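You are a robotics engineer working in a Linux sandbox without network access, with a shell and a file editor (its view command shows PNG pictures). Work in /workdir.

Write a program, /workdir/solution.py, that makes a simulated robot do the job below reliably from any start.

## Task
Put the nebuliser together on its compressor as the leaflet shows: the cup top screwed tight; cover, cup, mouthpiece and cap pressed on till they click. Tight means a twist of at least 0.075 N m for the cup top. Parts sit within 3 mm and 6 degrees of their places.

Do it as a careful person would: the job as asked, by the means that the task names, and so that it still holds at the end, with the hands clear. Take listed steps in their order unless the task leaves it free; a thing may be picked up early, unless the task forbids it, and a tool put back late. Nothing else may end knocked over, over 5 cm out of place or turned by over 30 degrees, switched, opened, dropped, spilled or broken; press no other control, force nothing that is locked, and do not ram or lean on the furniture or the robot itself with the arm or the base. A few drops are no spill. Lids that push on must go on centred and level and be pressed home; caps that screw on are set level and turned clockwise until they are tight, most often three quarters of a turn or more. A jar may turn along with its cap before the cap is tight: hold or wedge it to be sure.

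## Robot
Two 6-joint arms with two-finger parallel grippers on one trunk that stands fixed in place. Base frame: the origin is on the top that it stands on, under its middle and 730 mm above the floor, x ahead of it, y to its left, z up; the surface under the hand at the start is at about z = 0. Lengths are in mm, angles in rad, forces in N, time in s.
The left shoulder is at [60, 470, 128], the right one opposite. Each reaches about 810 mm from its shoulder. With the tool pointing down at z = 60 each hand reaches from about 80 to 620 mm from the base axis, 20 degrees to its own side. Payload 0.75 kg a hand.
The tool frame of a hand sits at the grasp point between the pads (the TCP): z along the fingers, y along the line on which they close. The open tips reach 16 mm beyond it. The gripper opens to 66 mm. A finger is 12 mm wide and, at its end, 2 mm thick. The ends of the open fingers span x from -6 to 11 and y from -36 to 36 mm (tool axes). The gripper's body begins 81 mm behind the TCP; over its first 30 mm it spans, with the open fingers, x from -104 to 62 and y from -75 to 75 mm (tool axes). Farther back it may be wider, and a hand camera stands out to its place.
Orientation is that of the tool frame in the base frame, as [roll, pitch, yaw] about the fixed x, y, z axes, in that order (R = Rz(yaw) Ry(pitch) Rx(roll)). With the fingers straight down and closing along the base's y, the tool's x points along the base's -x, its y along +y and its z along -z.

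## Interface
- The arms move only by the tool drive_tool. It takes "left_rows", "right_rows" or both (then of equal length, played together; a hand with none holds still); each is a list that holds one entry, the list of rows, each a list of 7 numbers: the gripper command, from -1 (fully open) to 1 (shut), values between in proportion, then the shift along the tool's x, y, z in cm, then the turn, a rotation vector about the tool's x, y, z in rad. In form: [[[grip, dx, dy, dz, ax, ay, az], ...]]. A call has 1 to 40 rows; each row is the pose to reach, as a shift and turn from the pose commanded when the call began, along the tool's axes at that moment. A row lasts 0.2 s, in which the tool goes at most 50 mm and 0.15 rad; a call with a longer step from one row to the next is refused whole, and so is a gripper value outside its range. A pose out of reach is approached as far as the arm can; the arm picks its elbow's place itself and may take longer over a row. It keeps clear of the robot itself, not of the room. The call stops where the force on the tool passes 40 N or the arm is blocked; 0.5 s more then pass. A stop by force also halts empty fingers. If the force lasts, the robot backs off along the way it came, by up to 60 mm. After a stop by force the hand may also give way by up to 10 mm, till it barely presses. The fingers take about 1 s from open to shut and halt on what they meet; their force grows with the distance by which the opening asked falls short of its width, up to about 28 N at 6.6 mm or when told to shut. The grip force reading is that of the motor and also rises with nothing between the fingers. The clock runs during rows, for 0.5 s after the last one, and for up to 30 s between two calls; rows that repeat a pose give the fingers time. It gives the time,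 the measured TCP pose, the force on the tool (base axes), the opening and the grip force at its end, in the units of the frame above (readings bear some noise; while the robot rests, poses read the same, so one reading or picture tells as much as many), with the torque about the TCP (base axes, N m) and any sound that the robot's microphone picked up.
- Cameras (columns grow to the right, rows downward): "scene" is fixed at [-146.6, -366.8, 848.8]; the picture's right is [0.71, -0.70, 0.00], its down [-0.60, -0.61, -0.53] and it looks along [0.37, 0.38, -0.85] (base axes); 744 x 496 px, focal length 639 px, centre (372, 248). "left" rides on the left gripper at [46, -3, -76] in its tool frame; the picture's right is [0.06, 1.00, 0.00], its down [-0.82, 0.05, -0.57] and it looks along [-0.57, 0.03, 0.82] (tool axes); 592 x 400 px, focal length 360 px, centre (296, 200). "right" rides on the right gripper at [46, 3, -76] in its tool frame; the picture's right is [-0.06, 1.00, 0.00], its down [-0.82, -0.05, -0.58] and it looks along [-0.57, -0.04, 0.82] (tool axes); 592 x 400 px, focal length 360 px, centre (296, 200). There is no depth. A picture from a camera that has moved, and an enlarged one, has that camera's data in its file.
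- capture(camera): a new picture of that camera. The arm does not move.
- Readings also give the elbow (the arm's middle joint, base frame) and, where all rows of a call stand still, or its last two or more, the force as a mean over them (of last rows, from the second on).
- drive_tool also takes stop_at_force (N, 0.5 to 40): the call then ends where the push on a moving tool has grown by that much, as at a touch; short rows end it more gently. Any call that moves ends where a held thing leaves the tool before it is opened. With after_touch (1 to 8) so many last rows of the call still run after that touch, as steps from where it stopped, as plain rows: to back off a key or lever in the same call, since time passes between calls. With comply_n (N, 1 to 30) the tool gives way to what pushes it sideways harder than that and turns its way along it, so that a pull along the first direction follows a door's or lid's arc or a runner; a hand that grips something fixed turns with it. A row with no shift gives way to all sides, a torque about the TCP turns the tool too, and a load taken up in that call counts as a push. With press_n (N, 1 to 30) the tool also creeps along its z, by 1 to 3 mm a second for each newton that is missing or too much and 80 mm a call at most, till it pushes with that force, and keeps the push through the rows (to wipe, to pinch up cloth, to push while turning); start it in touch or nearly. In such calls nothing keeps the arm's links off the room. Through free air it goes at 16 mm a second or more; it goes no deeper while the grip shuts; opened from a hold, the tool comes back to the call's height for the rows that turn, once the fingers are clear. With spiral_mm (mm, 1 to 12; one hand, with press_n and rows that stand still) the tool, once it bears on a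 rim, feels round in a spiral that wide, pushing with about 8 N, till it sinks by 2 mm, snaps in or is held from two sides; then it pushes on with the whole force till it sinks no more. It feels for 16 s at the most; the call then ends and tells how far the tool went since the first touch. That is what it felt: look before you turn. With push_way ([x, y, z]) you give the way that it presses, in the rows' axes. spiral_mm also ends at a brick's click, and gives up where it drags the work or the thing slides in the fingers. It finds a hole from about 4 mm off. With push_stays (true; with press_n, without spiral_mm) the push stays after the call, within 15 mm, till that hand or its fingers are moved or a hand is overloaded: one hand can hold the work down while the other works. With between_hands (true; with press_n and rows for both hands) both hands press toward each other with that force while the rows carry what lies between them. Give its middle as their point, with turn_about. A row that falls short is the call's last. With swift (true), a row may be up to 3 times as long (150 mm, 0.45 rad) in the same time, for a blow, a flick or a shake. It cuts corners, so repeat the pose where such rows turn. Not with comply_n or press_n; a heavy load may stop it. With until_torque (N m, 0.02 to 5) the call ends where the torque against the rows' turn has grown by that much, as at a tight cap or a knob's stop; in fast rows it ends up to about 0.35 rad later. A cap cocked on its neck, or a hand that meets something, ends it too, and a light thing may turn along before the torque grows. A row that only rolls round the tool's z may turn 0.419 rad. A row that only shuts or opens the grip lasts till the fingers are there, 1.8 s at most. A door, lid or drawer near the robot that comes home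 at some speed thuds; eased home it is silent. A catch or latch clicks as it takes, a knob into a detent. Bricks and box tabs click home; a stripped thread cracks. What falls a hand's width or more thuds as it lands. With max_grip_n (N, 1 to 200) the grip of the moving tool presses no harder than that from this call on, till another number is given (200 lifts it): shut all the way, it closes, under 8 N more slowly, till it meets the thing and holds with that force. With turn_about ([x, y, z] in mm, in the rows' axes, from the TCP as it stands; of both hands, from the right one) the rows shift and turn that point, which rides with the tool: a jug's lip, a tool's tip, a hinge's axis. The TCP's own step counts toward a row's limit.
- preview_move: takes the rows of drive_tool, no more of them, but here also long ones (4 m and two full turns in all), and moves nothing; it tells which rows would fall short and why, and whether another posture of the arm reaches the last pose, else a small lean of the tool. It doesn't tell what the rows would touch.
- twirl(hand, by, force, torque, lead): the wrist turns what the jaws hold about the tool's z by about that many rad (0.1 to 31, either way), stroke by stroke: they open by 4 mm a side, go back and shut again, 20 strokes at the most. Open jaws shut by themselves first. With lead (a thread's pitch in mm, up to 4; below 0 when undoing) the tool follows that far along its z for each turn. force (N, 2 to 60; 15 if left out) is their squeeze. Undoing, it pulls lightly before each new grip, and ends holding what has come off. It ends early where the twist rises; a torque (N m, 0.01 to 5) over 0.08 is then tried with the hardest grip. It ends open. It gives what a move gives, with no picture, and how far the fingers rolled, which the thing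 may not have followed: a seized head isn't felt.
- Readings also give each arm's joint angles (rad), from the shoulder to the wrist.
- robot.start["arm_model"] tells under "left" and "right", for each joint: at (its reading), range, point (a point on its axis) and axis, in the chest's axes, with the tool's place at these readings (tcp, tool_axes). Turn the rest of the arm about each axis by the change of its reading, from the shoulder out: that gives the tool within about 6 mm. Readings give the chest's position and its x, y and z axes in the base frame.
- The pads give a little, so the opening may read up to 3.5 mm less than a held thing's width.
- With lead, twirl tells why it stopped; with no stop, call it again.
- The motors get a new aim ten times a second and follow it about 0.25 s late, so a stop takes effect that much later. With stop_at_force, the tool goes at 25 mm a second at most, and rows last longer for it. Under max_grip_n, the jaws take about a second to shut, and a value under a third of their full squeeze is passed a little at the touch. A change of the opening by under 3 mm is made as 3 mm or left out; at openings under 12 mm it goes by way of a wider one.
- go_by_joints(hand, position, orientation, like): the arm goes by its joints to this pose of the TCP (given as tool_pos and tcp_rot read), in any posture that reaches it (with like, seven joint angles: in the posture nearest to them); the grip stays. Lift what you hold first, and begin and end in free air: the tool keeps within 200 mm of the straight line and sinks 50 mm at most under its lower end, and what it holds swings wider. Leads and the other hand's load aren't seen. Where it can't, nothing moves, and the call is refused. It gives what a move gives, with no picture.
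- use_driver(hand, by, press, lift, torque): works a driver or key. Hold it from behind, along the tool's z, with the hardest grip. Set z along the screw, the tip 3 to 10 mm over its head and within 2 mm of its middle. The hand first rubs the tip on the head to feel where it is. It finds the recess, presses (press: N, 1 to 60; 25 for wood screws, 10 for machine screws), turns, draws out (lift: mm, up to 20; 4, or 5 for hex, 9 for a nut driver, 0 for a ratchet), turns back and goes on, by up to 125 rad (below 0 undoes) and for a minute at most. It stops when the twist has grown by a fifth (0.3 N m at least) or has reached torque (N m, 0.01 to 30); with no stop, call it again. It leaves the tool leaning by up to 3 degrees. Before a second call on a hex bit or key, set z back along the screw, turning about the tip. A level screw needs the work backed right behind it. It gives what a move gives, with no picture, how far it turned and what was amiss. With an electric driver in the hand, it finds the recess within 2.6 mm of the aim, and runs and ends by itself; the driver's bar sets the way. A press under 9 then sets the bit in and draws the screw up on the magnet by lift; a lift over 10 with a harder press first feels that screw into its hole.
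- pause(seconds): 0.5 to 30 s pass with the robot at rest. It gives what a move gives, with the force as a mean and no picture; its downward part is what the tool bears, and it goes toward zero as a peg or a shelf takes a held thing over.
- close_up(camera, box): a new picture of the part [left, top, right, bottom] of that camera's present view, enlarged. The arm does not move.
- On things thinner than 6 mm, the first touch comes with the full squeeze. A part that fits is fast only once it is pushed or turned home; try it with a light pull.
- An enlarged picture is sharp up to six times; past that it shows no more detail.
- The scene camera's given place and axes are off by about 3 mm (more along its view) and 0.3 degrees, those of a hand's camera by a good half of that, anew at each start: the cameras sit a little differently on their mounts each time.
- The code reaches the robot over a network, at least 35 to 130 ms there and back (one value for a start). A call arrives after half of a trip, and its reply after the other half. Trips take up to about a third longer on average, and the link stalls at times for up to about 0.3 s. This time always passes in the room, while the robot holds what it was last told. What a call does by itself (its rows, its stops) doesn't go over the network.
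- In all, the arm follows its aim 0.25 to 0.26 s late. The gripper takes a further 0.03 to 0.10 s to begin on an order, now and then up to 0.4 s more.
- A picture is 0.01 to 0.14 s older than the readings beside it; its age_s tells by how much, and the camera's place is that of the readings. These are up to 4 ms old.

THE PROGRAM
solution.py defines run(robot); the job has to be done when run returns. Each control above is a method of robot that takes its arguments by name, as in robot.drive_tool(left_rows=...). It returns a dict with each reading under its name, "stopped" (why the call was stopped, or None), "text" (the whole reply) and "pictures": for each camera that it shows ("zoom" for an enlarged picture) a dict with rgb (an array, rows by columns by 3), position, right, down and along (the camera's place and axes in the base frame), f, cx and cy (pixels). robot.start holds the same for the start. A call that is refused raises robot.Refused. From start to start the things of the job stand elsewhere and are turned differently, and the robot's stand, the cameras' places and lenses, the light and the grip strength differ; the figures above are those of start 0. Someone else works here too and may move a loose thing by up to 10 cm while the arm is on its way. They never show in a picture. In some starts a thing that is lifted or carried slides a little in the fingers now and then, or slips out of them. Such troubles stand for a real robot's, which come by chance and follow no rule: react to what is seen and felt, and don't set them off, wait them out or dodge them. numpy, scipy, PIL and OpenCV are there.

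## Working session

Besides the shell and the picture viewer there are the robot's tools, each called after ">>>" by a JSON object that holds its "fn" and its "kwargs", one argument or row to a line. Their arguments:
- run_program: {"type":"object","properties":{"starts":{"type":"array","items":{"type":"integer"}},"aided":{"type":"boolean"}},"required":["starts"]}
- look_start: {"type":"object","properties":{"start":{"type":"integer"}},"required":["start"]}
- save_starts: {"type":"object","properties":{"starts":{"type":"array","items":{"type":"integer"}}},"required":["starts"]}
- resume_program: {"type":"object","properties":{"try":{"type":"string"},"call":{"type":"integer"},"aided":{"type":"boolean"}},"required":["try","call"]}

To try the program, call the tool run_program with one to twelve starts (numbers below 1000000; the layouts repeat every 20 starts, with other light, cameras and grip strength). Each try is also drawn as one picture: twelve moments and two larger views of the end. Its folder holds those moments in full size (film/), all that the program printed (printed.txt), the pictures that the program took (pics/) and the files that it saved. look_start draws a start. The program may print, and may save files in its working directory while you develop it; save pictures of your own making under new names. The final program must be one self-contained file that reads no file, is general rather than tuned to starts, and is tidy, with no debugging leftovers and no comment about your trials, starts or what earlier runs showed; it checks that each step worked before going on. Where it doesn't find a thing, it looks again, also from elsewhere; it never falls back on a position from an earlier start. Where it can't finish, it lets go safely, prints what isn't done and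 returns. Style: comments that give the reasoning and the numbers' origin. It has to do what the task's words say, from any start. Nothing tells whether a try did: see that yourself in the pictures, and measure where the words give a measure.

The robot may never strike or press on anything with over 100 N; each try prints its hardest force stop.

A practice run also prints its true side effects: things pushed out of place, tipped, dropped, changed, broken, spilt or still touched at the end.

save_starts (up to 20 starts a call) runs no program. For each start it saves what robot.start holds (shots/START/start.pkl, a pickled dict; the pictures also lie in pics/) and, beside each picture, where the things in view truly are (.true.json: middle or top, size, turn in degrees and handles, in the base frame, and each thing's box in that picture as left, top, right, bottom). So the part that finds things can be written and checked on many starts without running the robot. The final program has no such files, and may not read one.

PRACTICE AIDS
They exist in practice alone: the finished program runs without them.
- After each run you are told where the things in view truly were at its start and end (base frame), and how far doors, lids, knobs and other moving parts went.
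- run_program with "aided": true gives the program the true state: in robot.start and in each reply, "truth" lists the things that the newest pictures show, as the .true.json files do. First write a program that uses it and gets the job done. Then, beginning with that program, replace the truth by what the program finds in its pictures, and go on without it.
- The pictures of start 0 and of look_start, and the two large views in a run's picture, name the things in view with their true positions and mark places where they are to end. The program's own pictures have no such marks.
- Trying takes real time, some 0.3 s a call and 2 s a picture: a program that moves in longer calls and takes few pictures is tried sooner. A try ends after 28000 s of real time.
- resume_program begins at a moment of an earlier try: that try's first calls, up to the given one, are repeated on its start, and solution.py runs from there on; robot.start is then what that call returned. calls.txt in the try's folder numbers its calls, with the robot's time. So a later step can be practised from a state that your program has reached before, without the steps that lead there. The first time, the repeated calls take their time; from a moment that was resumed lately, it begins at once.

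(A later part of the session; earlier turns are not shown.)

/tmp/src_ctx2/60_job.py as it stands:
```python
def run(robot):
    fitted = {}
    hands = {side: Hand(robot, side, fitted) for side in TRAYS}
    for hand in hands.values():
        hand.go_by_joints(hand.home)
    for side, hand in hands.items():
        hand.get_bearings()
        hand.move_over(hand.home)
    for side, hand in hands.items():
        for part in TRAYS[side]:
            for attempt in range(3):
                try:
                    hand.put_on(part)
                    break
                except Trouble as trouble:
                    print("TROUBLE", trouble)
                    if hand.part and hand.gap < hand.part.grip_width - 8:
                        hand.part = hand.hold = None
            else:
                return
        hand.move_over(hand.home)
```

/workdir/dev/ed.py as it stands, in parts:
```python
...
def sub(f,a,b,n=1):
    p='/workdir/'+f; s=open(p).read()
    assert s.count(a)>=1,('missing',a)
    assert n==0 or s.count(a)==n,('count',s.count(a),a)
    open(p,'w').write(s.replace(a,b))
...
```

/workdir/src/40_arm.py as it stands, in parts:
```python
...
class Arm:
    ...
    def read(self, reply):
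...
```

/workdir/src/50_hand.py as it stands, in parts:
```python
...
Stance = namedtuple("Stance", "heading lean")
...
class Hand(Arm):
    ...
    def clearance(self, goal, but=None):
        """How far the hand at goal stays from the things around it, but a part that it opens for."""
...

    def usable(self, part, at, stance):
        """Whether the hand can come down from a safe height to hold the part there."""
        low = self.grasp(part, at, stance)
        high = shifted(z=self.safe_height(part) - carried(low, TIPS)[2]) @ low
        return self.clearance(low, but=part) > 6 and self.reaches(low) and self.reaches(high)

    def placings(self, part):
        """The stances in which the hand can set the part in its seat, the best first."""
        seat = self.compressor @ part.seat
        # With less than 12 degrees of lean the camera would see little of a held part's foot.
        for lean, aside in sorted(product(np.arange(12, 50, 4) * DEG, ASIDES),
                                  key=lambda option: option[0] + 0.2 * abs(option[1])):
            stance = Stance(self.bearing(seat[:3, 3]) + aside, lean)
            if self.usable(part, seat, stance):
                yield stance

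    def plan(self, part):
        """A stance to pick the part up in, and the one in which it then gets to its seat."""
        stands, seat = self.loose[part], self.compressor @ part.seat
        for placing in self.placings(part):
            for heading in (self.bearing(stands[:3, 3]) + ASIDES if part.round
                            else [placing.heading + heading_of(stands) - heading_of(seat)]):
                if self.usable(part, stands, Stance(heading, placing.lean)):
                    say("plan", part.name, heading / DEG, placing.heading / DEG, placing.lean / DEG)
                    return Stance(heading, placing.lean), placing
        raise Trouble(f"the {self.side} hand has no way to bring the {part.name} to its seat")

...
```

```bash
cd /workdir && cat src/40_arm.py src/60_job.py; cat dev/mock.py; cat build.sh
```

```text
# ------------------------------------------------------------------ the arms

TIPS = np.array([3.0, 0.0, 15.0])    # between the fingertips, in the tool's frame
# Torque per rad of lag, shoulder to wrist, in N mm.
STIFFNESS = np.array([43, 265, 227, 10, 37, 10]) * 1e3


def hand_at(tips, heading, lean):
    """The tool's pose with the fingers pointing down, leaning toward heading.

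    They close level and across the heading; the camera looks along it.
    """
    down = pose(np.diag([-1.0, 1.0, -1.0]))
    return shifted(*tips) @ turned(z=heading) @ down @ turned(y=-lean) @ shifted(*-TIPS)


def camera_of(picture):
    axes = np.array([picture["right"], picture["down"], picture["along"]]).T
    return pose(Rotation.from_matrix(axes).as_matrix(), picture["position"])


class Arm:
    """One arm.  Poses passed in and out are true ones, as far as calibrated.

    self.errors holds what calibrate() finds: six joint offsets, the bending
    of three links under their weight, and the camera's shift and turn.
    """

    def __init__(self, robot, side):
        self.robot, self.side = robot, side
        model = robot.start["arm_model"][side]
        chest = pose(np.transpose(robot.start["chest axes"]), robot.start["chest position"])
        self.joints = [k for k, (low, high) in enumerate(model["range"]) if high > low]
        self.axes = np.array(model["axis"])[self.joints] @ chest[:3, :3].T
        self.pivots = carried(chest, model["point"])[self.joints]
        self.rest = np.array(model["at"])[self.joints]
        self.limits = np.array(model["range"])[self.joints].T
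        tool_axes = Rotation.from_matrix(np.transpose(model["tool_axes"])).as_matrix()
        self.rest_tool = chest @ pose(tool_axes, model["tcp"])
        self.shoulder = self.pivots[1]
        self.wrist = carried(inv(self.rest_tool), self.pivots[4])     # in the tool's frame
        self.errors = np.zeros(15)
        self.opening = WIDE
        self.play = np.zeros(6)      # where each joint is in its friction band, -1 to 1
        self.clicked = False
        self.read(robot.start)
        # The commanded pose, from which rows count; a stop leaves it in doubt.
        self.aim, self.aim_known = self.reading, False
        # Where the fingertips show tells how the camera truly sits on its mount.
        picture = robot.start["pictures"][side]
        self.mount = inv(self.reading) @ camera_of(picture)
        tips = fit([View(picture, self.mount)], FINGERTIPS, np.eye(4), 5, np.eye(4),
                   [2, 2, 2, 1e-4, 1e-4, 1e-4])
        if tips.support > 0.45:
            self.mount = inv(tips.pose) @ self.mount

    # kinematics

    def chain(self, angles):
        """The tool's pose at these joint angles, and the Jacobian."""
        link, axes, pivots = np.eye(4), [], []
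        for axis, pivot, angle in zip(self.axes, self.pivots, angles - self.rest):
            axes.append(link[:3, :3] @ axis)
            pivots.append(carried(link, pivot))
            link = link @ shifted(*pivot) @ turned(*axis * angle) @ shifted(*-pivot)
        tool = link @ self.rest_tool
        return tool, np.c_[np.cross(axes, tool[:3, 3] - pivots), axes].T

    def unchain(self, goal, angles):
        """The joint angles near those given that bring the tool to goal."""
        for _ in range(40):
            tool, jacobian = self.chain(angles)
            change = np.linalg.lstsq(jacobian, difference(goal, tool), rcond=None)[0]
            angles = angles + change / max(1, abs(change).max() / 0.4)
            if abs(change).max() < 1e-6:
                return angles
        raise Trouble(f"a pose is out of the {self.side} arm's reach")

    def misreading(self, angles, errors):
        """By how much the true joint angles exceed those read."""
        lever = -self.chain(angles)[1][2]      # of a weight at the tool, about each joint
        upper, fore, hand = errors[6:9]
        return errors[:6] + lever * [0, upper / 400, fore / 300, hand / 200, hand / 200, 0]

    def true_tool(self, angles, errors):
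        return self.chain(angles + self.misreading(angles, errors))[0]

    def true_mount(self, errors):
        return shifted(*errors[9:12]) @ self.mount @ turned(*errors[12:])

    @property
    def tool(self):
        return self.true_tool(self.angles, self.errors)

    def stretch(self, goal):
        """The distance from the shoulder to the wrist; 606 mm is a straight arm."""
        return norm(carried(goal, self.wrist) - self.shoulder)

    def bearing(self, point):
        return np.arctan2(point[1] - self.shoulder[1], point[0] - self.shoulder[0])

    def solve(self, goal, near=None):
        """The readings at which the tool is truly at goal, elbow up."""
        if near is None:
            swing = self.bearing(carried(goal, self.wrist)) - self.bearing(self.pivots[4])
            near = self.rest.copy()
            near[0] += swing * self.axes[0, 2]
            near[5] += heading_of(inv(self.chain(near)[0]) @ goal) * self.roll_sense
            angles = wrapped(self.unchain(goal, near))
        else:
            angles = self.unchain(goal, near)
        rough = angles - self.misreading(angles, self.errors)
        return angles - self.misreading(rough, self.errors)

    @property
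    def roll_sense(self):
        """1 if the last joint counts up as the tool turns about its z, else -1."""
        return np.sign(self.axes[5] @ self.rest_tool[:3, 2])

    def reaches(self, goal, stretch=575):
        """Whether goal is well away from joint limits, a straight arm and a straight wrist."""
        if not 170 < self.stretch(goal) < stretch:
            return False
        try:
            angles = self.solve(goal)
        except Trouble:
            return False
        low, high = self.limits
        return angles[4] > 0.45 and (angles > low + 0.12).all() and (angles < high - 0.12).all()

    # moving

    def read(self, reply):
        turn = Rotation.from_euler("xyz", reply[f"{self.side}_tcp_rot"]).as_matrix()
        self.reading = pose(turn, reply[f"{self.side}_tool_pos"])
        # The pose is given more finely than the angles are.
        self.angles = self.unchain(self.reading,
                                   np.array(reply[f"{self.side}_joint angles"])[self.joints])
        self.gap = reply[f"{self.side}_finger_gap"]
        self.force = np.array(reply[f"{self.side}_force"])
        self.clicked |= bool(re.search("heard:.*(snap|click)", reply["text"]))

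    def drive(self, aims, **options):
        """Command these poses, one a row; tells why the call stopped, if it did."""
        rows = []
        for aim in aims:
            change = inv(self.aim) @ aim
            rows.append([1 - 2 * self.opening / WIDE, *change[:3, 3] / 10, *turn_of(change)])
        reply = self.robot.drive_tool(**{f"{self.side}_rows": [np.array(rows).tolist()]}, **options)
        self.read(reply)
        stopped = reply["stopped"]
        # An overload after the last row is not reported, but the push is gone.
        if not stopped and self.reading[2, 3] - aims[-1][2, 3] > 25 and self.force[2] < 8:
            stopped = "the hand gave way under an overload"
        self.aim = self.reading if stopped else aims[-1]
        self.aim_known &= not stopped
        return stopped

    def grip(self, opening, **options):
        self.opening = float(np.clip(opening, 0, WIDE))
        self.drive([self.aim] * 3, **options)

    def sag_and_band(self, angles):
        """The middle and half width of the band by which each joint trails its aim.

        Measured by moving the joints to and fro; at the shoulder both grow
        with the lever of the arm's weight.
        """
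        out = norm((carried(self.chain(angles)[0], self.wrist) - self.shoulder)[:2])
        return (np.array([0, 4 - 0.05 * out, -8, 0, -1, 0]) / 1000,
                np.array([0, 0.027 * out, 6.5, 0, 0, 0]) / 1000)

    def go_by_joints(self, goal):
        """A rough move through free air, after which the commanded pose is known."""
        like = np.zeros(7)
        like[self.joints] = self.solve(goal)
        aim = self.chain(like[self.joints])[0]
        self.read(self.robot.go_by_joints(
            hand=self.side, position=aim[:3, 3].tolist(), like=like.tolist(),
            orientation=Rotation.from_matrix(aim[:3, :3]).as_euler("xyz").tolist()))
        self.aim, self.aim_known = aim, True

    def follow(self, path, keep_push=False, **options):
        """Go through these joint angles, a row each, leading the joints by their lag."""
        aims, before = [], self.angles
        lead = self.unchain(self.aim, before) - before
        for angles in path:
            sag, band = self.sag_and_band(angles)
            play = np.clip(self.play + (angles - before) / 0.002, -1, 1)
            lead += ((play - self.play) * band if keep_push
                     else np.clip(sag + play * band - lead, -0.015, 0.015))
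            aims.append(self.chain(angles + lead)[0])
            before, self.play = angles, play
        for first in range(0, len(aims), 20):      # 20 rows stay under half a turn
            stopped = self.drive(aims[first:first + 20], **options)
            if stopped:
                return stopped
        return None

    def travel(self, goal, pace=30.0):
        """Go to goal in a straight line, to within a few mm, pace mm a row.

        The hand turns as the joints would, which keeps them within their limits.
        """
        start, end = self.angles, self.solve(goal)
        marks = [self.chain(angles)[0] for angles in np.linspace(start, end, 9)]
        here, there = marks[0][:3, 3], marks[-1][:3, 3]
        turning = 8 * max(norm(turn_of(inv(one) @ other)) for one, other in zip(marks, marks[1:]))
        # Easing in and out makes the longest row half as long again as the mean.
        count = int(1.5 * max(norm(there - here) / pace, turning / 0.12)) + 2
        path = []
        for share in np.r_[1:count + 1, count] / count:
            eased = share * share * (3 - 2 * share)
            angles = start + (end - start) * eased
            path.append(self.unchain(pose(self.chain(angles)[0][:3, :3],
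                                          here + (there - here) * eased), angles))
        stopped = self.follow(path)
        if stopped:
            raise Trouble(stopped)

    def nudge(self, goal, push=0.0):
        """Shift the aim by what is missing to a nearby goal, and press push N harder down.

        Shoulder and elbow turn back only with a jerk, across their friction
        band, so the other joints stand in for them where little is missing.
        """
        start = self.angles
        band = self.sag_and_band(start)[1]
        jacobian = self.chain(start)[1]
        # A degree of tilt is about as bad as a millimetre aside, a jerk half as bad.
        weighted = jacobian * np.c_[[1, 1, 0.5, 50, 50, 50]]
        wanted = weighted @ (self.solve(goal, start) - start)
        missing = min((np.linalg.lstsq(weighted * [1, *used, 1, 1, 1], wanted, rcond=None)[0]
                       for used in product((1, 0), repeat=2)),
                      key=lambda turns: norm(weighted @ turns - wanted)
                      + (turns * self.play < -1e-6) @ np.array([0, 0.55, 0.35, 0, 0, 0]))
        way = np.where(abs(missing) > 0.0015, np.sign(missing), self.play)
        change = missing + (way - self.play) * band - push * jacobian[2] / STIFFNESS
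        aimed = self.unchain(self.aim, start)
        count = 1 + int(abs(missing).max() / 0.02)
        self.play = way
        return self.drive([self.chain(aimed + change - missing * k / count)[0]
                           for k in range(count - 1, -1, -1)])

    def settle(self, goal):
        """Come down to goal, with the fingertips to within about a millimetre.

        Only part of what is missing is made good each time, to average out jitter.
        """
        if carried(self.tool, TIPS)[2] - carried(goal, TIPS)[2] > 8:
            self.travel(shifted(z=5) @ goal, 12)
        for _ in range(6):
            missing = carried(goal, TIPS) - carried(self.tool, TIPS)
            if norm(missing[:2]) < 1 and abs(missing[2]) < 1:
                break
            self.nudge(shifted(*-0.3 * missing) @ goal)

    # seeing

    def look(self, around=None):
        """A view from the hand's camera, enlarged on some points if they are given."""
        camera = self.tool @ self.true_mount(self.errors)
        if around is None:
            picture = self.robot.capture(camera=self.side)["pictures"][self.side]
        else:
            whole = View(self.robot.start["pictures"][self.side], camera)
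            pixels = np.clip(whole.pixels(around), 0, whole.size)
            # Enlarging more than four times only spreads the edges' grain.
            half = whole.size / 2 * np.clip((np.ptp(pixels, axis=0) / whole.size).max(), 0.25, 1)
            middle = np.clip((pixels.min(0) + pixels.max(0)) / 2, half, whole.size - half)
            box = [int(round(edge)) for edge in (*middle - half, *middle + half)]
            picture = self.robot.close_up(camera=self.side, box=box)["pictures"]["zoom"]
        return View(picture, camera, [(fingers(self.gap), self.tool)])

    def calibrate(self, sightings):
        """Fit self.errors to (angles, compressor's pose in the camera's frame) pairs.

        The compressor stands level on the table.  Returned are its pose and
        each sighting's misfit, in standard deviations.
        """
        # The likely sizes of the errors, after the robot's description.
        likely = np.r_[[1.5 * DEG] * 3, [3 * DEG] * 3, [0.5 * DEG] * 3, [0.5] * 3, [0.2 * DEG] * 3]
        deck = shifted(z=DECK)

        def standing(values):
            return shifted(*values[15:17]) @ turned(z=values[17])

        def misfits(values):
            errors = values[:15] * likely
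            misses = [difference(self.true_tool(angles, errors) @ self.true_mount(errors)
                                 @ seen @ deck, standing(values) @ deck)
                      / np.repeat([0.3, 0.15 * DEG], 3) for angles, seen in sightings]
            return np.r_[np.ravel(misses), values[:15]]

        angles, seen = sightings[-1]
        guess = self.chain(angles)[0] @ self.mount @ seen
        best = least_squares(misfits, np.r_[np.zeros(15), guess[:2, 3], heading_of(guess)],
                             loss="soft_l1", f_scale=2.0, x_scale="jac")
        self.errors = best.x[:15] * likely
        return standing(best.x), abs(best.fun[:-15]).reshape(-1, 6).max(1)


# ------------------------------------------------------------------- the job

def askew(part, off):
    """The angle by which a part at that pose in its seat's frame is off."""
    return tilt_of(off) if part.round else norm(turn_of(off))


class Job:
    """The leaflet's steps, shared out between the two hands."""

    ATTEMPTS = 5

    def __init__(self, robot):
        self.troubles = (Trouble, robot.Refused)
        self.progress = Progress()
        self.hands = [Hand(robot, side, self.progress) for side in TRAYS]
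        self.busy = None

    def use(self, hand):
        """Give the middle of the table to one hand; the other one waits at home."""
        if self.busy not in (None, hand):
            self.busy.move_over(self.busy.home)
        self.busy = hand
        if hand and hand.compressor is None:
            hand.get_bearings()
        return hand

    def forget_compressor(self):
        for hand in self.hands:
            hand.compressor = None

    def bring(self, part):
        hand = self.use(next(hand for hand in self.hands if part in TRAYS[hand.side]))
        self.progress.fast.discard(part)
        hand.pick(part)
        hand.place()

    def finisher(self, part):
        """The hand to check and fasten a part: an outstretched arm sees and presses badly."""
        seat = (self.use(self.busy).compressor @ part.seat)[:2, 3]
        if norm(seat - self.busy.shoulder[:2]) < 525:
            return self.busy
        return self.use(min(self.hands, key=lambda hand: norm(seat - hand.shoulder[:2])))

    def put_on(self, part):
        """Do one step of the leaflet, or what is left of it, and check the result."""
        if part not in self.progress.fitted:
            self.bring(part)
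        hand = self.finisher(part)
        off = hand.inspect(part)
        # A part that is pressed or turned while cocked only wedges.
        if askew(part, off) > 4 * DEG and (part.fit == "loose" or part not in self.progress.fast) \
                or part.fit == "loose" and off[2, 3] > 2:
            hand.straighten(part, off)
            off = hand.inspect(part)
        if part not in self.progress.fast:
            if part.fit == "screw":
                hand.screw(part)
                self.forget_compressor()       # the last twist shifts it by a mm or two
            else:
                hand.press_home(part)
            if part not in self.progress.fast:
                raise Trouble("it is on its seat, but not fast")
            off = self.use(hand).inspect(part)
        if norm(off[:3, 3]) > 3 or askew(part, off) > 6 * DEG:
            if part.fit == "screw":
                self.progress.fast.discard(part)
            raise Trouble(f"it sits {norm(off[:3, 3]):.1f} mm and "
                          f"{askew(part, off) / DEG:.0f} degrees off its place")
        self.progress.fitted[part] = part.seat
        self.progress.checked.add(part)

    def free_hand(self):
        """Put back what the working hand still holds, and open it."""
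        hand = self.busy
        part = hand.part
        if part and part not in self.progress.fitted and hand.gap > part.grip_width - 8:
            hand.put_back()
        hand.part = None
        hand.grip(hand.gap + 14)

    def step(self, part):
        """Try a step until it has worked; False if it does not."""
        for _ in range(self.ATTEMPTS):
            try:
                self.put_on(part)
                say("DONE", part.name)
                return True
            except self.troubles as trouble:
                print(f"With the {part.name}: {trouble}")
                with suppress(*self.troubles):
                    self.free_hand()
                if isinstance(trouble, Displaced):
                    self.forget_compressor()
        return False

    def run(self):
        for hand in self.hands:
            hand.go_by_joints(hand.home)
        left_over = list(dropwhile(self.step, LEAFLET_ORDER))
        with suppress(*self.troubles):
            self.use(None)
        if left_over:
            print("Not done:", ", ".join(part.name for part in left_over))
        else:
            print("The nebuliser is put together.")


def run(robot):
    Job(robot).run()
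"""Kinematic mock with perfect vision: smoke test of the code paths. usage: mock.py layouts [option ...]"""
exec(open('/workdir/dev/off.py').read())
import json,traceback
OPT=sys.argv[2:]; W=None
def say(*a):
    if 'v' in OPT and not a[0].startswith(' ') or a[0] in OPT: print('  ',W.n,*[np.round(x,1) if isinstance(x,(np.ndarray,float)) else x for x in a])
class Refused(Exception): pass
class Mock:
    Refused=Refused
    def __init__(s,k):
        global W; W=s; s.n=0
        s.rng=np.random.default_rng(k); T={}
        for f in glob.glob(f'/workdir/shots/{k%20}/**/*.true.json',recursive=True):
            J=json.load(open(f))
            for t in (J if isinstance(J,list) else J.get('things',J)): T[t['name'].replace('nebuliser ','')]=t
        s.start=pickle.load(open(f'/workdir/shots/{k%20}/start.pkl','rb'))
        T.setdefault('valve cap',dict(centre=[245,-232],yaw=0))
        P=lambda n,z:shifted(*T[n]['centre'][:2],z)@turned(z=T[n]['yaw']*DEG)
        s.comp=P('compressor',0)@turned(z=(k>=20)*s.rng.uniform(-3,3))
        s.at={p:P(p.name,4) for p in LEAFLET_ORDER}; s.at[MOUTHPIECE]=s.at[MOUTHPIECE]@shifted(y=22)
        s.A={d:Arm(s,d) for d in TRAYS}; s.done=set(); s.on=set(); s.turn=0; s.slips=[p for p in LEAFLET_ORDER if 'slip' in OPT]
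        for a in s.A.values(): a.cmd=a.reading; a.q=a.angles.copy(); a.c=a.q.copy(); a.held=a.hit=None; a.f=0; a.out=a.reading
    def reply(s,text='',stopped=None,**k):
        s.n+=1; r=dict(text=text,stopped=stopped,**k)
        if s.n>3000: raise RuntimeError('endless')
        for d,a in s.A.items():
            q=np.zeros(7); q[a.joints]=a.q
            r.update({d+'_tool_pos':a.out[:3,3],d+'_tcp_rot':Rotation.from_matrix(a.out[:3,:3]).as_euler('xyz'),d+'_joint angles':q,d+'_finger_gap':a.gap,d+'_force':[0,0,a.f]})
        return r
    def go_by_joints(s,hand,position,orientation,like):
        a=s.A[hand]; a.out=a.cmd=pose(Rotation.from_euler('xyz',orientation).as_matrix(),position); a.c=a.q=a.unchain(a.cmd,np.array(like)[a.joints]); return s.reply()
    def capture(s,camera): return s.reply(pictures={camera:s.start['pictures'][camera]})
    def close_up(s,camera,box):
        assert 0<=box[0]<box[2]<=592 and 0<=box[1]<box[3]<=400,box
        return s.reply(pictures={'zoom':s.start['pictures'][camera]})
    def drive_tool(s,left_rows=None,right_rows=None,until_torque=None,max_grip_n=None):
        a=s.A['left' if left_rows else 'right']; rows=(left_rows or right_rows)[0]; c0=a.cmd; text=''
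        assert 1<=len(rows)<=40
        for r in rows:
            c=c0@shifted(*np.array(r[1:4])*10)@turned(*r[4:]); d=difference(c,a.cmd)
            assert norm(d[:3])<50 and norm(d[3:])<.15 and abs(r[0])<=1,('row',d)
            a.cmd=c; a.c=a.unchain(c,a.c); sag,band=a.sag_and_band(a.q); a.q=np.clip(a.q,a.c-sag-band,a.c-sag+band)
            if (a.c<a.limits[0]).any() or (a.c>a.limits[1]).any() or a.c[4]<.15: print('   LIMIT',s.n,a.side,a.c)
            t=a.chain(a.q)[0]; tips=carried(t,TIPS); want=33*(1-r[0]); deep=0; hit=None
            if a.held and want>a.width: 
                p=a.held; a.held=None
                if hasattr(s,'settle'): s.settle(p)
            if not a.held and want<1:
                for p,at in s.at.items():
                    l=carried(inv(at),tips)
                    if norm(l[:2])<16 and -2<l[2]<p.height: 
                        a.held,a.rel=p,inv(t)@at; a.width=p.grip_width if tilt_of(at)<.3 else 2*norm(p.shape.bits[abs(p.shape.bits[:,0,2]-l[2])<4,0,:2],axis=1).clip(0,p.radius).max()
            a.gap=a.width-1.5 if a.held else want
            for p in LEAFLET_ORDER:
                seat=s.comp@p.seat; o=(inv(seat)@(t@a.rel if a.held is p else s.at[p]))[:3,3]
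                if norm(o[:2])<4 or a.hit is p:
                    e=-o[2] if a.held is p else seat[2,3]+p.height-tips[2] if abs(a.gap-p.press_gap)<.1 and (norm(tips[:2]-seat[:2,3])<9 or a.hit is p) else 0
                    if e>deep: deep,hit=e,p
            if a.held and not hit: deep=max(0,4-carried(t@a.rel,a.held.shape.bits[:,0])[:,2].min())
            J=a.chain(a.q)[1][2]; a.f=deep/(J*J/STIFFNESS).sum(); a.out=a.chain(a.q+a.f*J/STIFFNESS)[0]
            if a.held and a.held not in s.on: s.at[a.held]=a.out@a.rel
            if hit: s.on.add(hit); s.at[hit]=s.comp@hit.seat
            a.hit=hit
            if hit and hit.fit=='click' and hit not in s.done and a.f>(12 if hit in(COVER,CAP) else 22): s.done.add(hit); text='heard: snap'
            if a.held is CUP_TOP and (until_torque or CUP_TOP in s.done):
                s.turn-=d[5]
                if s.turn>9.4:
                    s.done.add(CUP_TOP)
                    if until_torque: a.cmd=a.out; a.stuck=a.out; return s.reply(stopped='torque')
                    a.out=getattr(a,'stuck',a.out)
            if a.held in s.slips and tips[2]>100:
                s.slips.remove(a.held); s.drop(a.held); a.held=None; a.gap=0; a.cmd=a.out; return s.reply(stopped='the held thing left the tool')
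        return s.reply(text)
    def drop(s,p): s.at[p]=shifted(*s.at[p][:2,3]+s.rng.normal(0,10,2),4)@turned(z=heading_of(s.at[p]))
def _vinit(s,picture,camera,screens=()): s.camera,s.screens,s.f,s.centre,s.size=camera,list(screens),picture['f'],np.array([296,200.]),np.array([592,400])
View.__init__=_vinit; View.directions=lambda s,b:None
def scan(view,field,shape,guess,poses): return np.zeros(len(poses))
def seen(view,shape,at,least=25): return len(view.edges(shape,at)[0])>least
def fit(views,shape,guess,reach,expected,slack):
    if shape is FINGERTIPS: return Fit(guess,.9)
    p=next((p for p in LEAFLET_ORDER if p.shape is shape),None); at=W.at[p] if p else W.comp
    if p and p.round: at=at@turned(z=heading_of(inv(at)@guess))
    ok=seen(views[0],shape,at) and norm(difference(at,guess)[:3])<12
    return Fit(at,.9) if ok else Fit(guess,.1)
def find_compressor(view,shape,expected=None): return Fit(W.comp,.9) if expected is not None or view.shows(carried(W.comp,[(-45,0,80),(40,0,80)])).all() else None
def find_part(view,part,around,reach,*a,**k): return Fit(W.at[part],.9) if seen(view,part.shape,W.at[part],30) and norm(W.at[part][:2,3]-around[:2])<reach+20 else None
if 'extra' in OPT: exec(open('/workdir/dev/mock_extra.py').read())
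for k in eval(sys.argv[1]):
    t=time.time(); print('layout',k)
    try: run(Mock(k))
    except Exception: traceback.print_exc(file=sys.stdout)
    print('   calls',W.n,'%.0fs'%(time.time()-t))
#!/bin/bash
cd /workdir
if [ $# -gt 0 ]; then cat src/[0-9]*.py "$@" > solution.py; else cat src/[0-9]*.py | grep -v '^ *say(' > solution.py; fi
python3 -c "import solution"
```

```bash
cd /workdir && cat dev/ed.py && python3 - <<'E'
exec(open('dev/ed.py').read())
sub('src/50_hand.py','''    def usable(self, part, at, stance):
        """Whether the hand can come down from a safe height to hold the part there."""''','''    def usable(self, part, at, stance, room):
        """Whether the hand can come down to hold the part there, with so much room to spare."""''')
sub('src/50_hand.py','self.clearance(low, but=part) > 6 and','self.clearance(low, but=part) > room and')
sub('src/50_hand.py','if self.usable(part, seat, stance):','if self.usable(part, seat, stance, 3):')
sub('src/50_hand.py','if self.usable(part, stands, Stance(heading, placing.lean)):','if self.usable(part, stands, Stance(heading, placing.lean), 6):')
E
./build.sh dev/debug.py; nproc; (python3 dev/mock.py "range(0,10)" plan > /tmp/m1.txt & python3 dev/mock.py "range(10,20)" plan > /tmp/m2.txt; wait); cat /tmp/m1.txt /tmp/m2.txt | grep -v " plan " ; grep -h " plan " /tmp/m1.txt /tmp/m2.txt | awk '{print $NF}' | sort -n | uniq -c
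```

```text
import re
def sub(f,a,b,n=1):
    p='/workdir/'+f; s=open(p).read()
    assert s.count(a)>=1,('missing',a)
    assert n==0 or s.count(a)==n,('count',s.count(a),a)
    open(p,'w').write(s.replace(a,b))
def between(f,a,b,new):
    p='/workdir/'+f; s=open(p).read(); i=s.index(a); j=s.index(b,i+1) if b else len(s)
    open(p,'w').write(s[:i]+new+s[j:])
2
layout 0
The nebuliser is put together.
   calls 444 17s
layout 1
The nebuliser is put together.
   calls 445 20s
layout 2
The nebuliser is put together.
   calls 435 19s
layout 3
The nebuliser is put together.
   calls 465 20s
layout 4
The nebuliser is put together.
   calls 430 16s
layout 5
The nebuliser is put together.
   calls 447 20s
layout 6
The nebuliser is put together.
   calls 469 20s
layout 7
The nebuliser is put together.
   calls 452 20s
layout 8
The nebuliser is put together.
   calls 435 18s
layout 9
The nebuliser is put together.
   calls 435 21s
layout 10
The nebuliser is put together.
   calls 470 19s
layout 11
The nebuliser is put together.
   calls 438 19s
layout 12
The nebuliser is put together.
   calls 443 19s
layout 13
The nebuliser is put together.
   calls 433 19s
layout 14
The nebuliser is put together.
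   calls 471 19s
layout 15
The nebuliser is put together.
   calls 438 18s
layout 16
The nebuliser is put together.
   calls 441 20s
layout 17
The nebuliser is put together.
   calls 458 18s
layout 18
The nebuliser is put together.
   calls 441 19s
layout 19
The nebuliser is put together.
   calls 451 19s
    105 12.0
     11 16.0
      5 20.0
      4 24.0
      6 28.0
      4 32.0
      2 36.0
      2 40.0
      1 44.0
```

>>> {"fn": "run_program", "kwargs": {
  "starts": [22,26,29,31,32,35,36,39,27,28,33,37],
  "aided": true
}}

```text
start 22: the program ran to its end; ended at 664 s after 434 calls; force stops 0; side effects: none; picture: runs/023_start22/film.png
truly, at the start (base frame, mm): nebuliser compressor middle [273.0, -58.0, 49.0], turned -64.0 degrees; air filter middle [287.0, 149.0, 15.0], turned -89.0 degrees; baffle middle [385.0, 237.0, 29.0], turned -89.0 degrees; filter cover middle [289.0, 233.0, 18.0], turned -89.0 degrees; nebuliser cup middle [385.0, 157.0, 32.0], turned -89.0 degrees; cup top middle [343.0, -248.0, 27.0], turned -94.0 degrees; mouthpiece middle [297.0, -329.0, 29.0], turned -94.0 degrees; valve cap middle [240.0, -232.0, 12.0], turned -90.0 degrees; mouthpiece tray middle [292.0, -284.0, 7.0], turned -94.0 degrees; filter tray middle [338.0, 192.0, 7.0], turned -89.0 degrees; nebuliser leaflet middle [614.0, -12.0, 133.0], turned -89.0 degrees
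truly, at the end (base frame, mm): nebuliser compressor middle [273.0, -58.0, 49.0], turned -64.0 degrees; baffle middle [290.0, -95.0, 134.0], turned -92.0 degrees; filter cover middle [258.0, -16.0, 94.0], turned -112.0 degrees; nebuliser cup middle [290.0, -94.0, 112.0], turned -113.0 degrees; cup top middle [290.0, -94.0, 151.0], turned 135.0 degrees; mouthpiece middle [270.0, -103.0, 181.0], turned -66.0 degrees; valve cap middle [290.0, -94.0, 204.0], turned -83.0 degrees; mouthpiece tray middle [292.0, -284.0, 7.0], turned -94.0 degrees; filter tray middle [337.0, 193.0, 7.0], turned -88.0 degrees
[434] The nebuliser is put together.
[434] cpu 75 wall 812

start 26: the program ran to its end; ended at 792 s after 499 calls; force stops 0; side effects: none; picture: runs/023_start26/film.png
truly, at the start (base frame, mm): nebuliser compressor middle [174.0, -75.0, 49.0], turned 170.0 degrees; air filter middle [200.0, 152.0, 15.0], turned -86.0 degrees; baffle middle [295.0, 244.0, 29.0], turned -86.0 degrees; filter cover middle [199.0, 236.0, 18.0], turned -86.0 degrees; nebuliser cup middle [298.0, 164.0, 32.0], turned -86.0 degrees; cup top middle [328.0, -287.0, 27.0], turned -97.0 degrees; mouthpiece middle [278.0, -365.0, 29.0], turned -97.0 degrees; valve cap middle [226.0, -265.0, 12.0], turned -93.0 degrees; nebuliser leaflet middle [496.0, 32.0, 133.0], turned -93.0 degrees; filter tray middle [249.0, 198.0, 7.0], turned -86.0 degrees; mouthpiece tray middle [275.0, -320.0, 7.0], turned -97.0 degrees
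truly, at the end (base frame, mm): nebuliser compressor middle [174.0, -75.0, 49.0], turned 170.0 degrees; baffle middle [135.0, -69.0, 134.0], turned -124.0 degrees; filter cover middle [218.0, -88.0, 94.0], turned -96.0 degrees; nebuliser cup middle [135.0, -68.0, 112.0], turned -116.0 degrees; cup top middle [135.0, -68.0, 151.0], turned 155.0 degrees; mouthpiece middle [138.0, -47.0, 181.0], turned 170.0 degrees; valve cap middle [135.0, -68.0, 204.0], turned -64.0 degrees; mouthpiece tray middle [276.0, -320.0, 7.0], turned -97.0 degrees; filter tray middle [249.0, 198.0, 7.0], turned -86.0 degrees; nebuliser leaflet middle [496.0, 32.0, 133.0], turned -93.0 degrees
[70] With the air filter: the views of the compressor do not agree
[499] The nebuliser is put together.
[499] cpu 128 wall 929

start 29: the program ran to its end; ended at 689 s after 437 calls; force stops 0; side effects: none; picture: runs/023_start29/film.png
truly, at the start (base frame, mm): nebuliser compressor middle [205.0, -86.0, 49.0], turned -87.0 degrees; air filter middle [212.0, 164.0, 15.0], turned -90.0 degrees; baffle middle [312.0, 250.0, 29.0], turned -90.0 degrees; filter cover middle [216.0, 248.0, 18.0], turned -90.0 degrees; nebuliser cup middle [310.0, 170.0, 32.0], turned -90.0 degrees; cup top middle [292.0, -250.0, 27.0], turned -88.0 degrees; mouthpiece middle [255.0, -335.0, 29.0], turned -88.0 degrees; valve cap middle [188.0, -245.0, 12.0], turned -84.0 degrees; filter tray middle [264.0, 206.0, 7.0], turned -90.0 degrees; nebuliser leaflet middle [519.0, -18.0, 133.0], turned -94.0 degrees; mouthpiece tray middle [245.0, -291.0, 7.0], turned -88.0 degrees
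truly, at the end (base frame, mm): nebuliser compressor middle [205.0, -87.0, 49.0], turned -87.0 degrees; baffle middle [207.0, -127.0, 134.0], turned -91.0 degrees; filter cover middle [208.0, -41.0, 94.0], turned -108.0 degrees; nebuliser cup middle [207.0, -127.0, 112.0], turned -86.0 degrees; cup top middle [207.0, -127.0, 151.0], turned 85.0 degrees; mouthpiece middle [185.0, -127.0, 181.0], turned -88.0 degrees; valve cap middle [207.0, -127.0, 204.0], turned -88.0 degrees; mouthpiece tray middle [245.0, -291.0, 7.0], turned -89.0 degrees; filter tray middle [263.0, 206.0, 7.0], turned -90.0 degrees
[437] The nebuliser is put together.
[437] cpu 110 wall 884

start 31: the program ran to its end; ended at 674 s after 450 calls; force stops 0; side effects: none; picture: runs/023_start31/film.png
truly, at the start (base frame, mm): nebuliser compressor middle [155.0, -9.0, 49.0], turned -88.0 degrees; air filter middle [79.0, 159.0, 15.0], turned -92.0 degrees; baffle middle [182.0, 242.0, 29.0], turned -92.0 degrees; filter cover middle [86.0, 243.0, 18.0], turned -92.0 degrees; nebuliser cup middle [177.0, 162.0, 32.0], turned -92.0 degrees; cup top middle [162.0, -215.0, 27.0], turned -99.0 degrees; mouthpiece middle [110.0, -292.0, 29.0], turned -99.0 degrees; valve cap middle [60.0, -191.0, 12.0], turned -94.0 degrees; nebuliser leaflet middle [386.0, -23.0, 133.0], turned -96.0 degrees; filter tray middle [132.0, 199.0, 7.0], turned -92.0 degrees; mouthpiece tray middle [108.0, -247.0, 7.0], turned -99.0 degrees
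truly, at the end (base frame, mm): nebuliser compressor middle [155.0, -9.0, 49.0], turned -88.0 degrees; baffle middle [156.0, -50.0, 134.0], turned -109.0 degrees; filter cover middle [158.0, 36.0, 94.0], turned -90.0 degrees; nebuliser cup middle [156.0, -49.0, 112.0], turned -99.0 degrees; cup top middle [156.0, -49.0, 151.0], turned 90.0 degrees; mouthpiece middle [134.0, -51.0, 181.0], turned -87.0 degrees; valve cap middle [156.0, -50.0, 204.0], turned -108.0 degrees; mouthpiece tray middle [108.0, -247.0, 7.0], turned -99.0 degrees; filter tray middle [132.0, 200.0, 7.0], turned -92.0 degrees; nebuliser leaflet middle [386.0, -23.0, 133.0], turned -96.0 degrees
[450] The nebuliser is put together.
[450] cpu 87 wall 847

start 32: the program ran to its end; ended at 642 s after 455 calls; force stops 0; side effects: none; picture: runs/023_start32/film.png
truly, at the start (base frame, mm): nebuliser compressor middle [206.0, 2.0, 49.0], turned -109.0 degrees; air filter middle [140.0, 194.0, 15.0], turned -90.0 degrees; baffle middle [240.0, 280.0, 29.0], turned -90.0 degrees; filter cover middle [144.0, 278.0, 18.0], turned -90.0 degrees; nebuliser cup middle [238.0, 200.0, 32.0], turned -90.0 degrees; cup top middle [242.0, -189.0, 27.0], turned -81.0 degrees; mouthpiece middle [216.0, -279.0, 29.0], turned -81.0 degrees; valve cap middle [137.0, -198.0, 12.0], turned -76.0 degrees; nebuliser leaflet middle [465.0, 14.0, 133.0], turned -95.0 degrees; filter tray middle [192.0, 236.0, 7.0], turned -90.0 degrees; mouthpiece tray middle [201.0, -237.0, 7.0], turned -81.0 degrees
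truly, at the end (base frame, mm): nebuliser compressor middle [206.0, 2.0, 49.0], turned -109.0 degrees; baffle middle [194.0, -36.0, 134.0], turned -118.0 degrees; filter cover middle [226.0, 43.0, 94.0], turned -88.0 degrees; nebuliser cup middle [193.0, -36.0, 112.0], turned -109.0 degrees; cup top middle [193.0, -36.0, 151.0], turned 116.0 degrees; mouthpiece middle [173.0, -29.0, 181.0], turned -108.0 degrees; valve cap middle [193.0, -36.0, 204.0], turned -76.0 degrees; mouthpiece tray middle [201.0, -237.0, 7.0], turned -81.0 degrees; filter tray middle [192.0, 235.0, 7.0], turned -90.0 degrees; nebuliser leaflet middle [465.0, 14.0, 133.0], turned -95.0 degrees
[455] The nebuliser is put together.
[455] cpu 80 wall 763

start 35: the program ran to its end; ended at 716 s after 458 calls; force stops 0; side effects: none; picture: runs/023_start35/film.png
truly, at the start (base frame, mm): nebuliser compressor middle [257.0, -16.0, 49.0], turned -143.0 degrees; air filter middle [252.0, 188.0, 15.0], turned -90.0 degrees; baffle middle [353.0, 274.0, 29.0], turned -90.0 degrees; filter cover middle [257.0, 272.0, 18.0], turned -90.0 degrees; nebuliser cup middle [350.0, 194.0, 32.0], turned -90.0 degrees; cup top middle [355.0, -234.0, 27.0], turned -78.0 degrees; mouthpiece middle [333.0, -325.0, 29.0], turned -78.0 degrees; valve cap middle [251.0, -248.0, 12.0], turned -74.0 degrees; nebuliser leaflet middle [559.0, -114.0, 133.0], turned -91.0 degrees; mouthpiece tray middle [316.0, -283.0, 7.0], turned -78.0 degrees; filter tray middle [304.0, 230.0, 7.0], turned -90.0 degrees
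truly, at the end (base frame, mm): nebuliser compressor middle [257.0, -16.0, 49.0], turned -143.0 degrees; baffle middle [225.0, -40.0, 134.0], turned -128.0 degrees; filter cover middle [296.0, 6.0, 94.0], turned -110.0 degrees; nebuliser cup middle [225.0, -40.0, 112.0], turned -118.0 degrees; cup top middle [225.0, -40.0, 151.0], turned 163.0 degrees; mouthpiece middle [213.0, -23.0, 182.0], turned -146.0 degrees; valve cap middle [225.0, -41.0, 204.0], turned -55.0 degrees; mouthpiece tray middle [316.0, -284.0, 7.0], turned -78.0 degrees; filter tray middle [304.0, 229.0, 7.0], turned -90.0 degrees; nebuliser leaflet middle [559.0, -114.0, 133.0], turned -91.0 degrees
[105] With the filter cover: the compressor is no longer where it was
[458] The nebuliser is put together.
[458] cpu 79 wall 834

start 36: the program ran to its end; ended at 674 s after 466 calls; force stops 0; side effects: none; picture: runs/023_start36/film.png
truly, at the start (base frame, mm): nebuliser compressor middle [306.0, -23.0, 49.0], turned -54.0 degrees; air filter middle [238.0, 171.0, 15.0], turned -96.0 degrees; baffle middle [346.0, 246.0, 29.0], turned -96.0 degrees; filter cover middle [250.0, 254.0, 18.0], turned -96.0 degrees; nebuliser cup middle [336.0, 167.0, 32.0], turned -96.0 degrees; cup top middle [345.0, -219.0, 27.0], turned -89.0 degrees; mouthpiece middle [307.0, -304.0, 29.0], turned -89.0 degrees; valve cap middle [241.0, -213.0, 12.0], turned -85.0 degrees; filter tray middle [294.0, 207.0, 7.0], turned -96.0 degrees; nebuliser leaflet middle [550.0, -70.0, 133.0], turned -98.0 degrees; mouthpiece tray middle [298.0, -260.0, 7.0], turned -89.0 degrees
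truly, at the end (base frame, mm): nebuliser compressor middle [306.0, -26.0, 49.0], turned -56.0 degrees; baffle middle [328.0, -59.0, 134.0], turned -113.0 degrees; filter cover middle [285.0, 14.0, 94.0], turned -109.0 degrees; nebuliser cup middle [328.0, -59.0, 112.0], turned -112.0 degrees; cup top middle [328.0, -59.0, 151.0], turned 105.0 degrees; mouthpiece middle [311.0, -72.0, 181.0], turned -53.0 degrees; valve cap middle [328.0, -59.0, 204.0], turned -83.0 degrees; mouthpiece tray middle [298.0, -260.0, 7.0], turned -89.0 degrees; filter tray middle [293.0, 208.0, 7.0], turned -95.0 degrees; nebuliser leaflet middle [550.0, -70.0, 133.0], turned -98.0 degrees
[466] The nebuliser is put together.
[466] cpu 70 wall 803

start 39: the program ran to its end; ended at 705 s after 464 calls; force stops 0; side effects: none; picture: runs/023_start39/film.png
truly, at the start (base frame, mm): nebuliser compressor middle [265.0, -99.0, 49.0], turned 1.0 degrees; air filter middle [289.0, 110.0, 15.0], turned -86.0 degrees; baffle middle [383.0, 202.0, 29.0], turned -86.0 degrees; filter cover middle [288.0, 195.0, 18.0], turned -86.0 degrees; nebuliser cup middle [386.0, 122.0, 32.0], turned -86.0 degrees; cup top middle [348.0, -243.0, 27.0], turned -91.0 degrees; mouthpiece middle [306.0, -326.0, 29.0], turned -91.0 degrees; valve cap middle [244.0, -232.0, 12.0], turned -87.0 degrees; filter tray middle [338.0, 156.0, 7.0], turned -86.0 degrees; mouthpiece tray middle [299.0, -282.0, 7.0], turned -91.0 degrees; nebuliser leaflet middle [560.0, -38.0, 133.0], turned -90.0 degrees
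truly, at the end (base frame, mm): nebuliser compressor middle [265.0, -99.0, 49.0], turned 1.0 degrees; baffle middle [305.0, -99.0, 134.0], turned -96.0 degrees; filter cover middle [220.0, -95.0, 94.0], turned -111.0 degrees; nebuliser cup middle [305.0, -99.0, 112.0], turned -108.0 degrees; cup top middle [305.0, -99.0, 151.0], turned 136.0 degrees; mouthpiece middle [306.0, -120.0, 181.0], turned 3.0 degrees; valve cap middle [305.0, -99.0, 204.0], turned -83.0 degrees; mouthpiece tray middle [299.0, -282.0, 7.0], turned -91.0 degrees; filter tray middle [338.0, 156.0, 7.0], turned -86.0 degrees
[464] The nebuliser is put together.
[464] cpu 77 wall 829

start 27: the program ran to its end; ended at 661 s after 425 calls; force stops 0; side effects: none; picture: runs/023_start27/film.png
truly, at the start (base frame, mm): nebuliser compressor middle [320.0, -76.0, 49.0], turned -84.0 degrees; air filter middle [295.0, 170.0, 15.0], turned -85.0 degrees; baffle middle [387.0, 264.0, 29.0], turned -85.0 degrees; filter cover middle [292.0, 254.0, 18.0], turned -85.0 degrees; nebuliser cup middle [392.0, 184.0, 32.0], turned -85.0 degrees; cup top middle [403.0, -294.0, 27.0], turned -98.0 degrees; mouthpiece middle [353.0, -371.0, 29.0], turned -98.0 degrees; valve cap middle [301.0, -271.0, 12.0], turned -93.0 degrees; filter tray middle [343.0, 216.0, 7.0], turned -85.0 degrees; mouthpiece tray middle [350.0, -327.0, 7.0], turned -98.0 degrees; nebuliser leaflet middle [610.0, 33.0, 133.0], turned -83.0 degrees
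truly, at the end (base frame, mm): nebuliser compressor middle [320.0, -76.0, 49.0], turned -84.0 degrees; baffle middle [324.0, -117.0, 134.0], turned -88.0 degrees; filter cover middle [320.0, -31.0, 94.0], turned -107.0 degrees; nebuliser cup middle [324.0, -116.0, 112.0], turned -81.0 degrees; cup top middle [324.0, -116.0, 151.0], turned 128.0 degrees; mouthpiece middle [302.0, -119.0, 181.0], turned -83.0 degrees; valve cap middle [324.0, -117.0, 204.0], turned -79.0 degrees; mouthpiece tray middle [350.0, -327.0, 7.0], turned -98.0 degrees; filter tray middle [343.0, 216.0, 7.0], turned -85.0 degrees
[425] The nebuliser is put together.
[425] cpu 97 wall 832

start 28: the program ran to its end; ended at 647 s after 454 calls; force stops 0; side effects: none; picture: runs/023_start28/film.png
truly, at the start (base frame, mm): nebuliser compressor middle [213.0, -18.0, 49.0], turned -130.0 degrees; air filter middle [249.0, 174.0, 15.0], turned -83.0 degrees; baffle middle [337.0, 272.0, 29.0], turned -83.0 degrees; filter cover middle [242.0, 258.0, 18.0], turned -83.0 degrees; nebuliser cup middle [345.0, 192.0, 32.0], turned -83.0 degrees; cup top middle [351.0, -234.0, 27.0], turned -93.0 degrees; mouthpiece middle [307.0, -316.0, 29.0], turned -93.0 degrees; valve cap middle [247.0, -220.0, 12.0], turned -89.0 degrees; filter tray middle [295.0, 222.0, 7.0], turned -83.0 degrees; nebuliser leaflet middle [545.0, 7.0, 133.0], turned -88.0 degrees; mouthpiece tray middle [301.0, -272.0, 7.0], turned -93.0 degrees
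truly, at the end (base frame, mm): nebuliser compressor middle [213.0, -19.0, 49.0], turned -130.0 degrees; baffle middle [187.0, -50.0, 134.0], turned -132.0 degrees; filter cover middle [245.0, 13.0, 94.0], turned -87.0 degrees; nebuliser cup middle [187.0, -49.0, 112.0], turned -105.0 degrees; cup top middle [187.0, -49.0, 151.0], turned 150.0 degrees; mouthpiece middle [170.0, -37.0, 181.0], turned -125.0 degrees; valve cap middle [187.0, -49.0, 204.0], turned -68.0 degrees; mouthpiece tray middle [301.0, -271.0, 7.0], turned -93.0 degrees; filter tray middle [295.0, 223.0, 7.0], turned -83.0 degrees
[454] The nebuliser is put together.
[454] cpu 76 wall 760

start 33: the program ran to its end; ended at 1082 s after 613 calls; force stops 0; side effects: none; picture: runs/023_start33/film.png
truly, at the start (base frame, mm): nebuliser compressor middle [161.0, -63.0, 49.0], turned -66.0 degrees; air filter middle [187.0, 175.0, 15.0], turned -97.0 degrees; baffle middle [297.0, 247.0, 29.0], turned -97.0 degrees; filter cover middle [202.0, 258.0, 18.0], turned -97.0 degrees; nebuliser cup middle [285.0, 168.0, 32.0], turned -97.0 degrees; cup top middle [295.0, -262.0, 27.0], turned -77.0 degrees; mouthpiece middle [276.0, -353.0, 29.0], turned -77.0 degrees; valve cap middle [192.0, -278.0, 12.0], turned -72.0 degrees; filter tray middle [244.0, 210.0, 7.0], turned -97.0 degrees; nebuliser leaflet middle [517.0, -111.0, 133.0], turned -94.0 degrees; mouthpiece tray middle [257.0, -312.0, 7.0], turned -77.0 degrees
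truly, at the end (base frame, mm): nebuliser compressor middle [161.0, -63.0, 49.0], turned -66.0 degrees; baffle middle [177.0, -99.0, 134.0], turned -133.0 degrees; filter cover middle [147.0, -20.0, 94.0], turned -122.0 degrees; nebuliser cup middle [177.0, -100.0, 112.0], turned -121.0 degrees; cup top middle [177.0, -100.0, 151.0], turned 164.0 degrees; mouthpiece middle [157.0, -109.0, 181.0], turned -65.0 degrees; valve cap middle [177.0, -99.0, 205.0], turned -55.0 degrees; mouthpiece tray middle [257.0, -311.0, 7.0], turned -77.0 degrees; filter tray middle [244.0, 210.0, 7.0], turned -97.0 degrees; nebuliser leaflet middle [517.0, -111.0, 133.0], turned -94.0 degrees
[341] With the mouthpiece: the fingers closed to 26 mm on the mouthpiece
[385] With the mouthpiece: the mouthpiece does not stay where it was seen
[504] With the valve cap: it is on its seat, but not fast
[536] With the valve cap: it is on its seat, but not fast
[560] With the valve cap: it is on its seat, but not fast
[587] With the valve cap: it is on its seat, but not fast
[611] With the valve cap: it is on its seat, but not fast
[613] Not done: valve cap
[613] cpu 255 wall 1312

start 37: the program ran to its end; ended at 780 s after 465 calls; force stops 0; side effects: none; picture: runs/023_start37/film.png
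truly, at the start (base frame, mm): nebuliser compressor middle [217.0, -52.0, 49.0], turned 18.0 degrees; air filter middle [219.0, 138.0, 15.0], turned -76.0 degrees; baffle middle [295.0, 246.0, 29.0], turned -76.0 degrees; filter cover middle [202.0, 220.0, 18.0], turned -76.0 degrees; nebuliser cup middle [313.0, 168.0, 32.0], turned -76.0 degrees; cup top middle [336.0, -284.0, 27.0], turned -88.0 degrees; mouthpiece middle [299.0, -370.0, 29.0], turned -88.0 degrees; valve cap middle [231.0, -280.0, 12.0], turned -84.0 degrees; nebuliser leaflet middle [522.0, 0.0, 133.0], turned -90.0 degrees; filter tray middle [259.0, 191.0, 7.0], turned -76.0 degrees; mouthpiece tray middle [289.0, -326.0, 7.0], turned -88.0 degrees
truly, at the end (base frame, mm): nebuliser compressor middle [220.0, -54.0, 49.0], turned 15.0 degrees; baffle middle [258.0, -44.0, 134.0], turned -104.0 degrees; filter cover middle [175.0, -61.0, 94.0], turned -96.0 degrees; nebuliser cup middle [259.0, -44.0, 112.0], turned -88.0 degrees; cup top middle [259.0, -44.0, 151.0], turned 149.0 degrees; mouthpiece middle [264.0, -65.0, 182.0], turned 14.0 degrees; valve cap middle [259.0, -44.0, 204.0], turned -66.0 degrees; mouthpiece tray middle [289.0, -326.0, 7.0], turned -88.0 degrees; filter tray middle [259.0, 192.0, 7.0], turned -76.0 degrees
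[353] With the cup top: the views of the compressor do not agree
[465] The nebuliser is put together.
[465] cpu 122 wall 949
```

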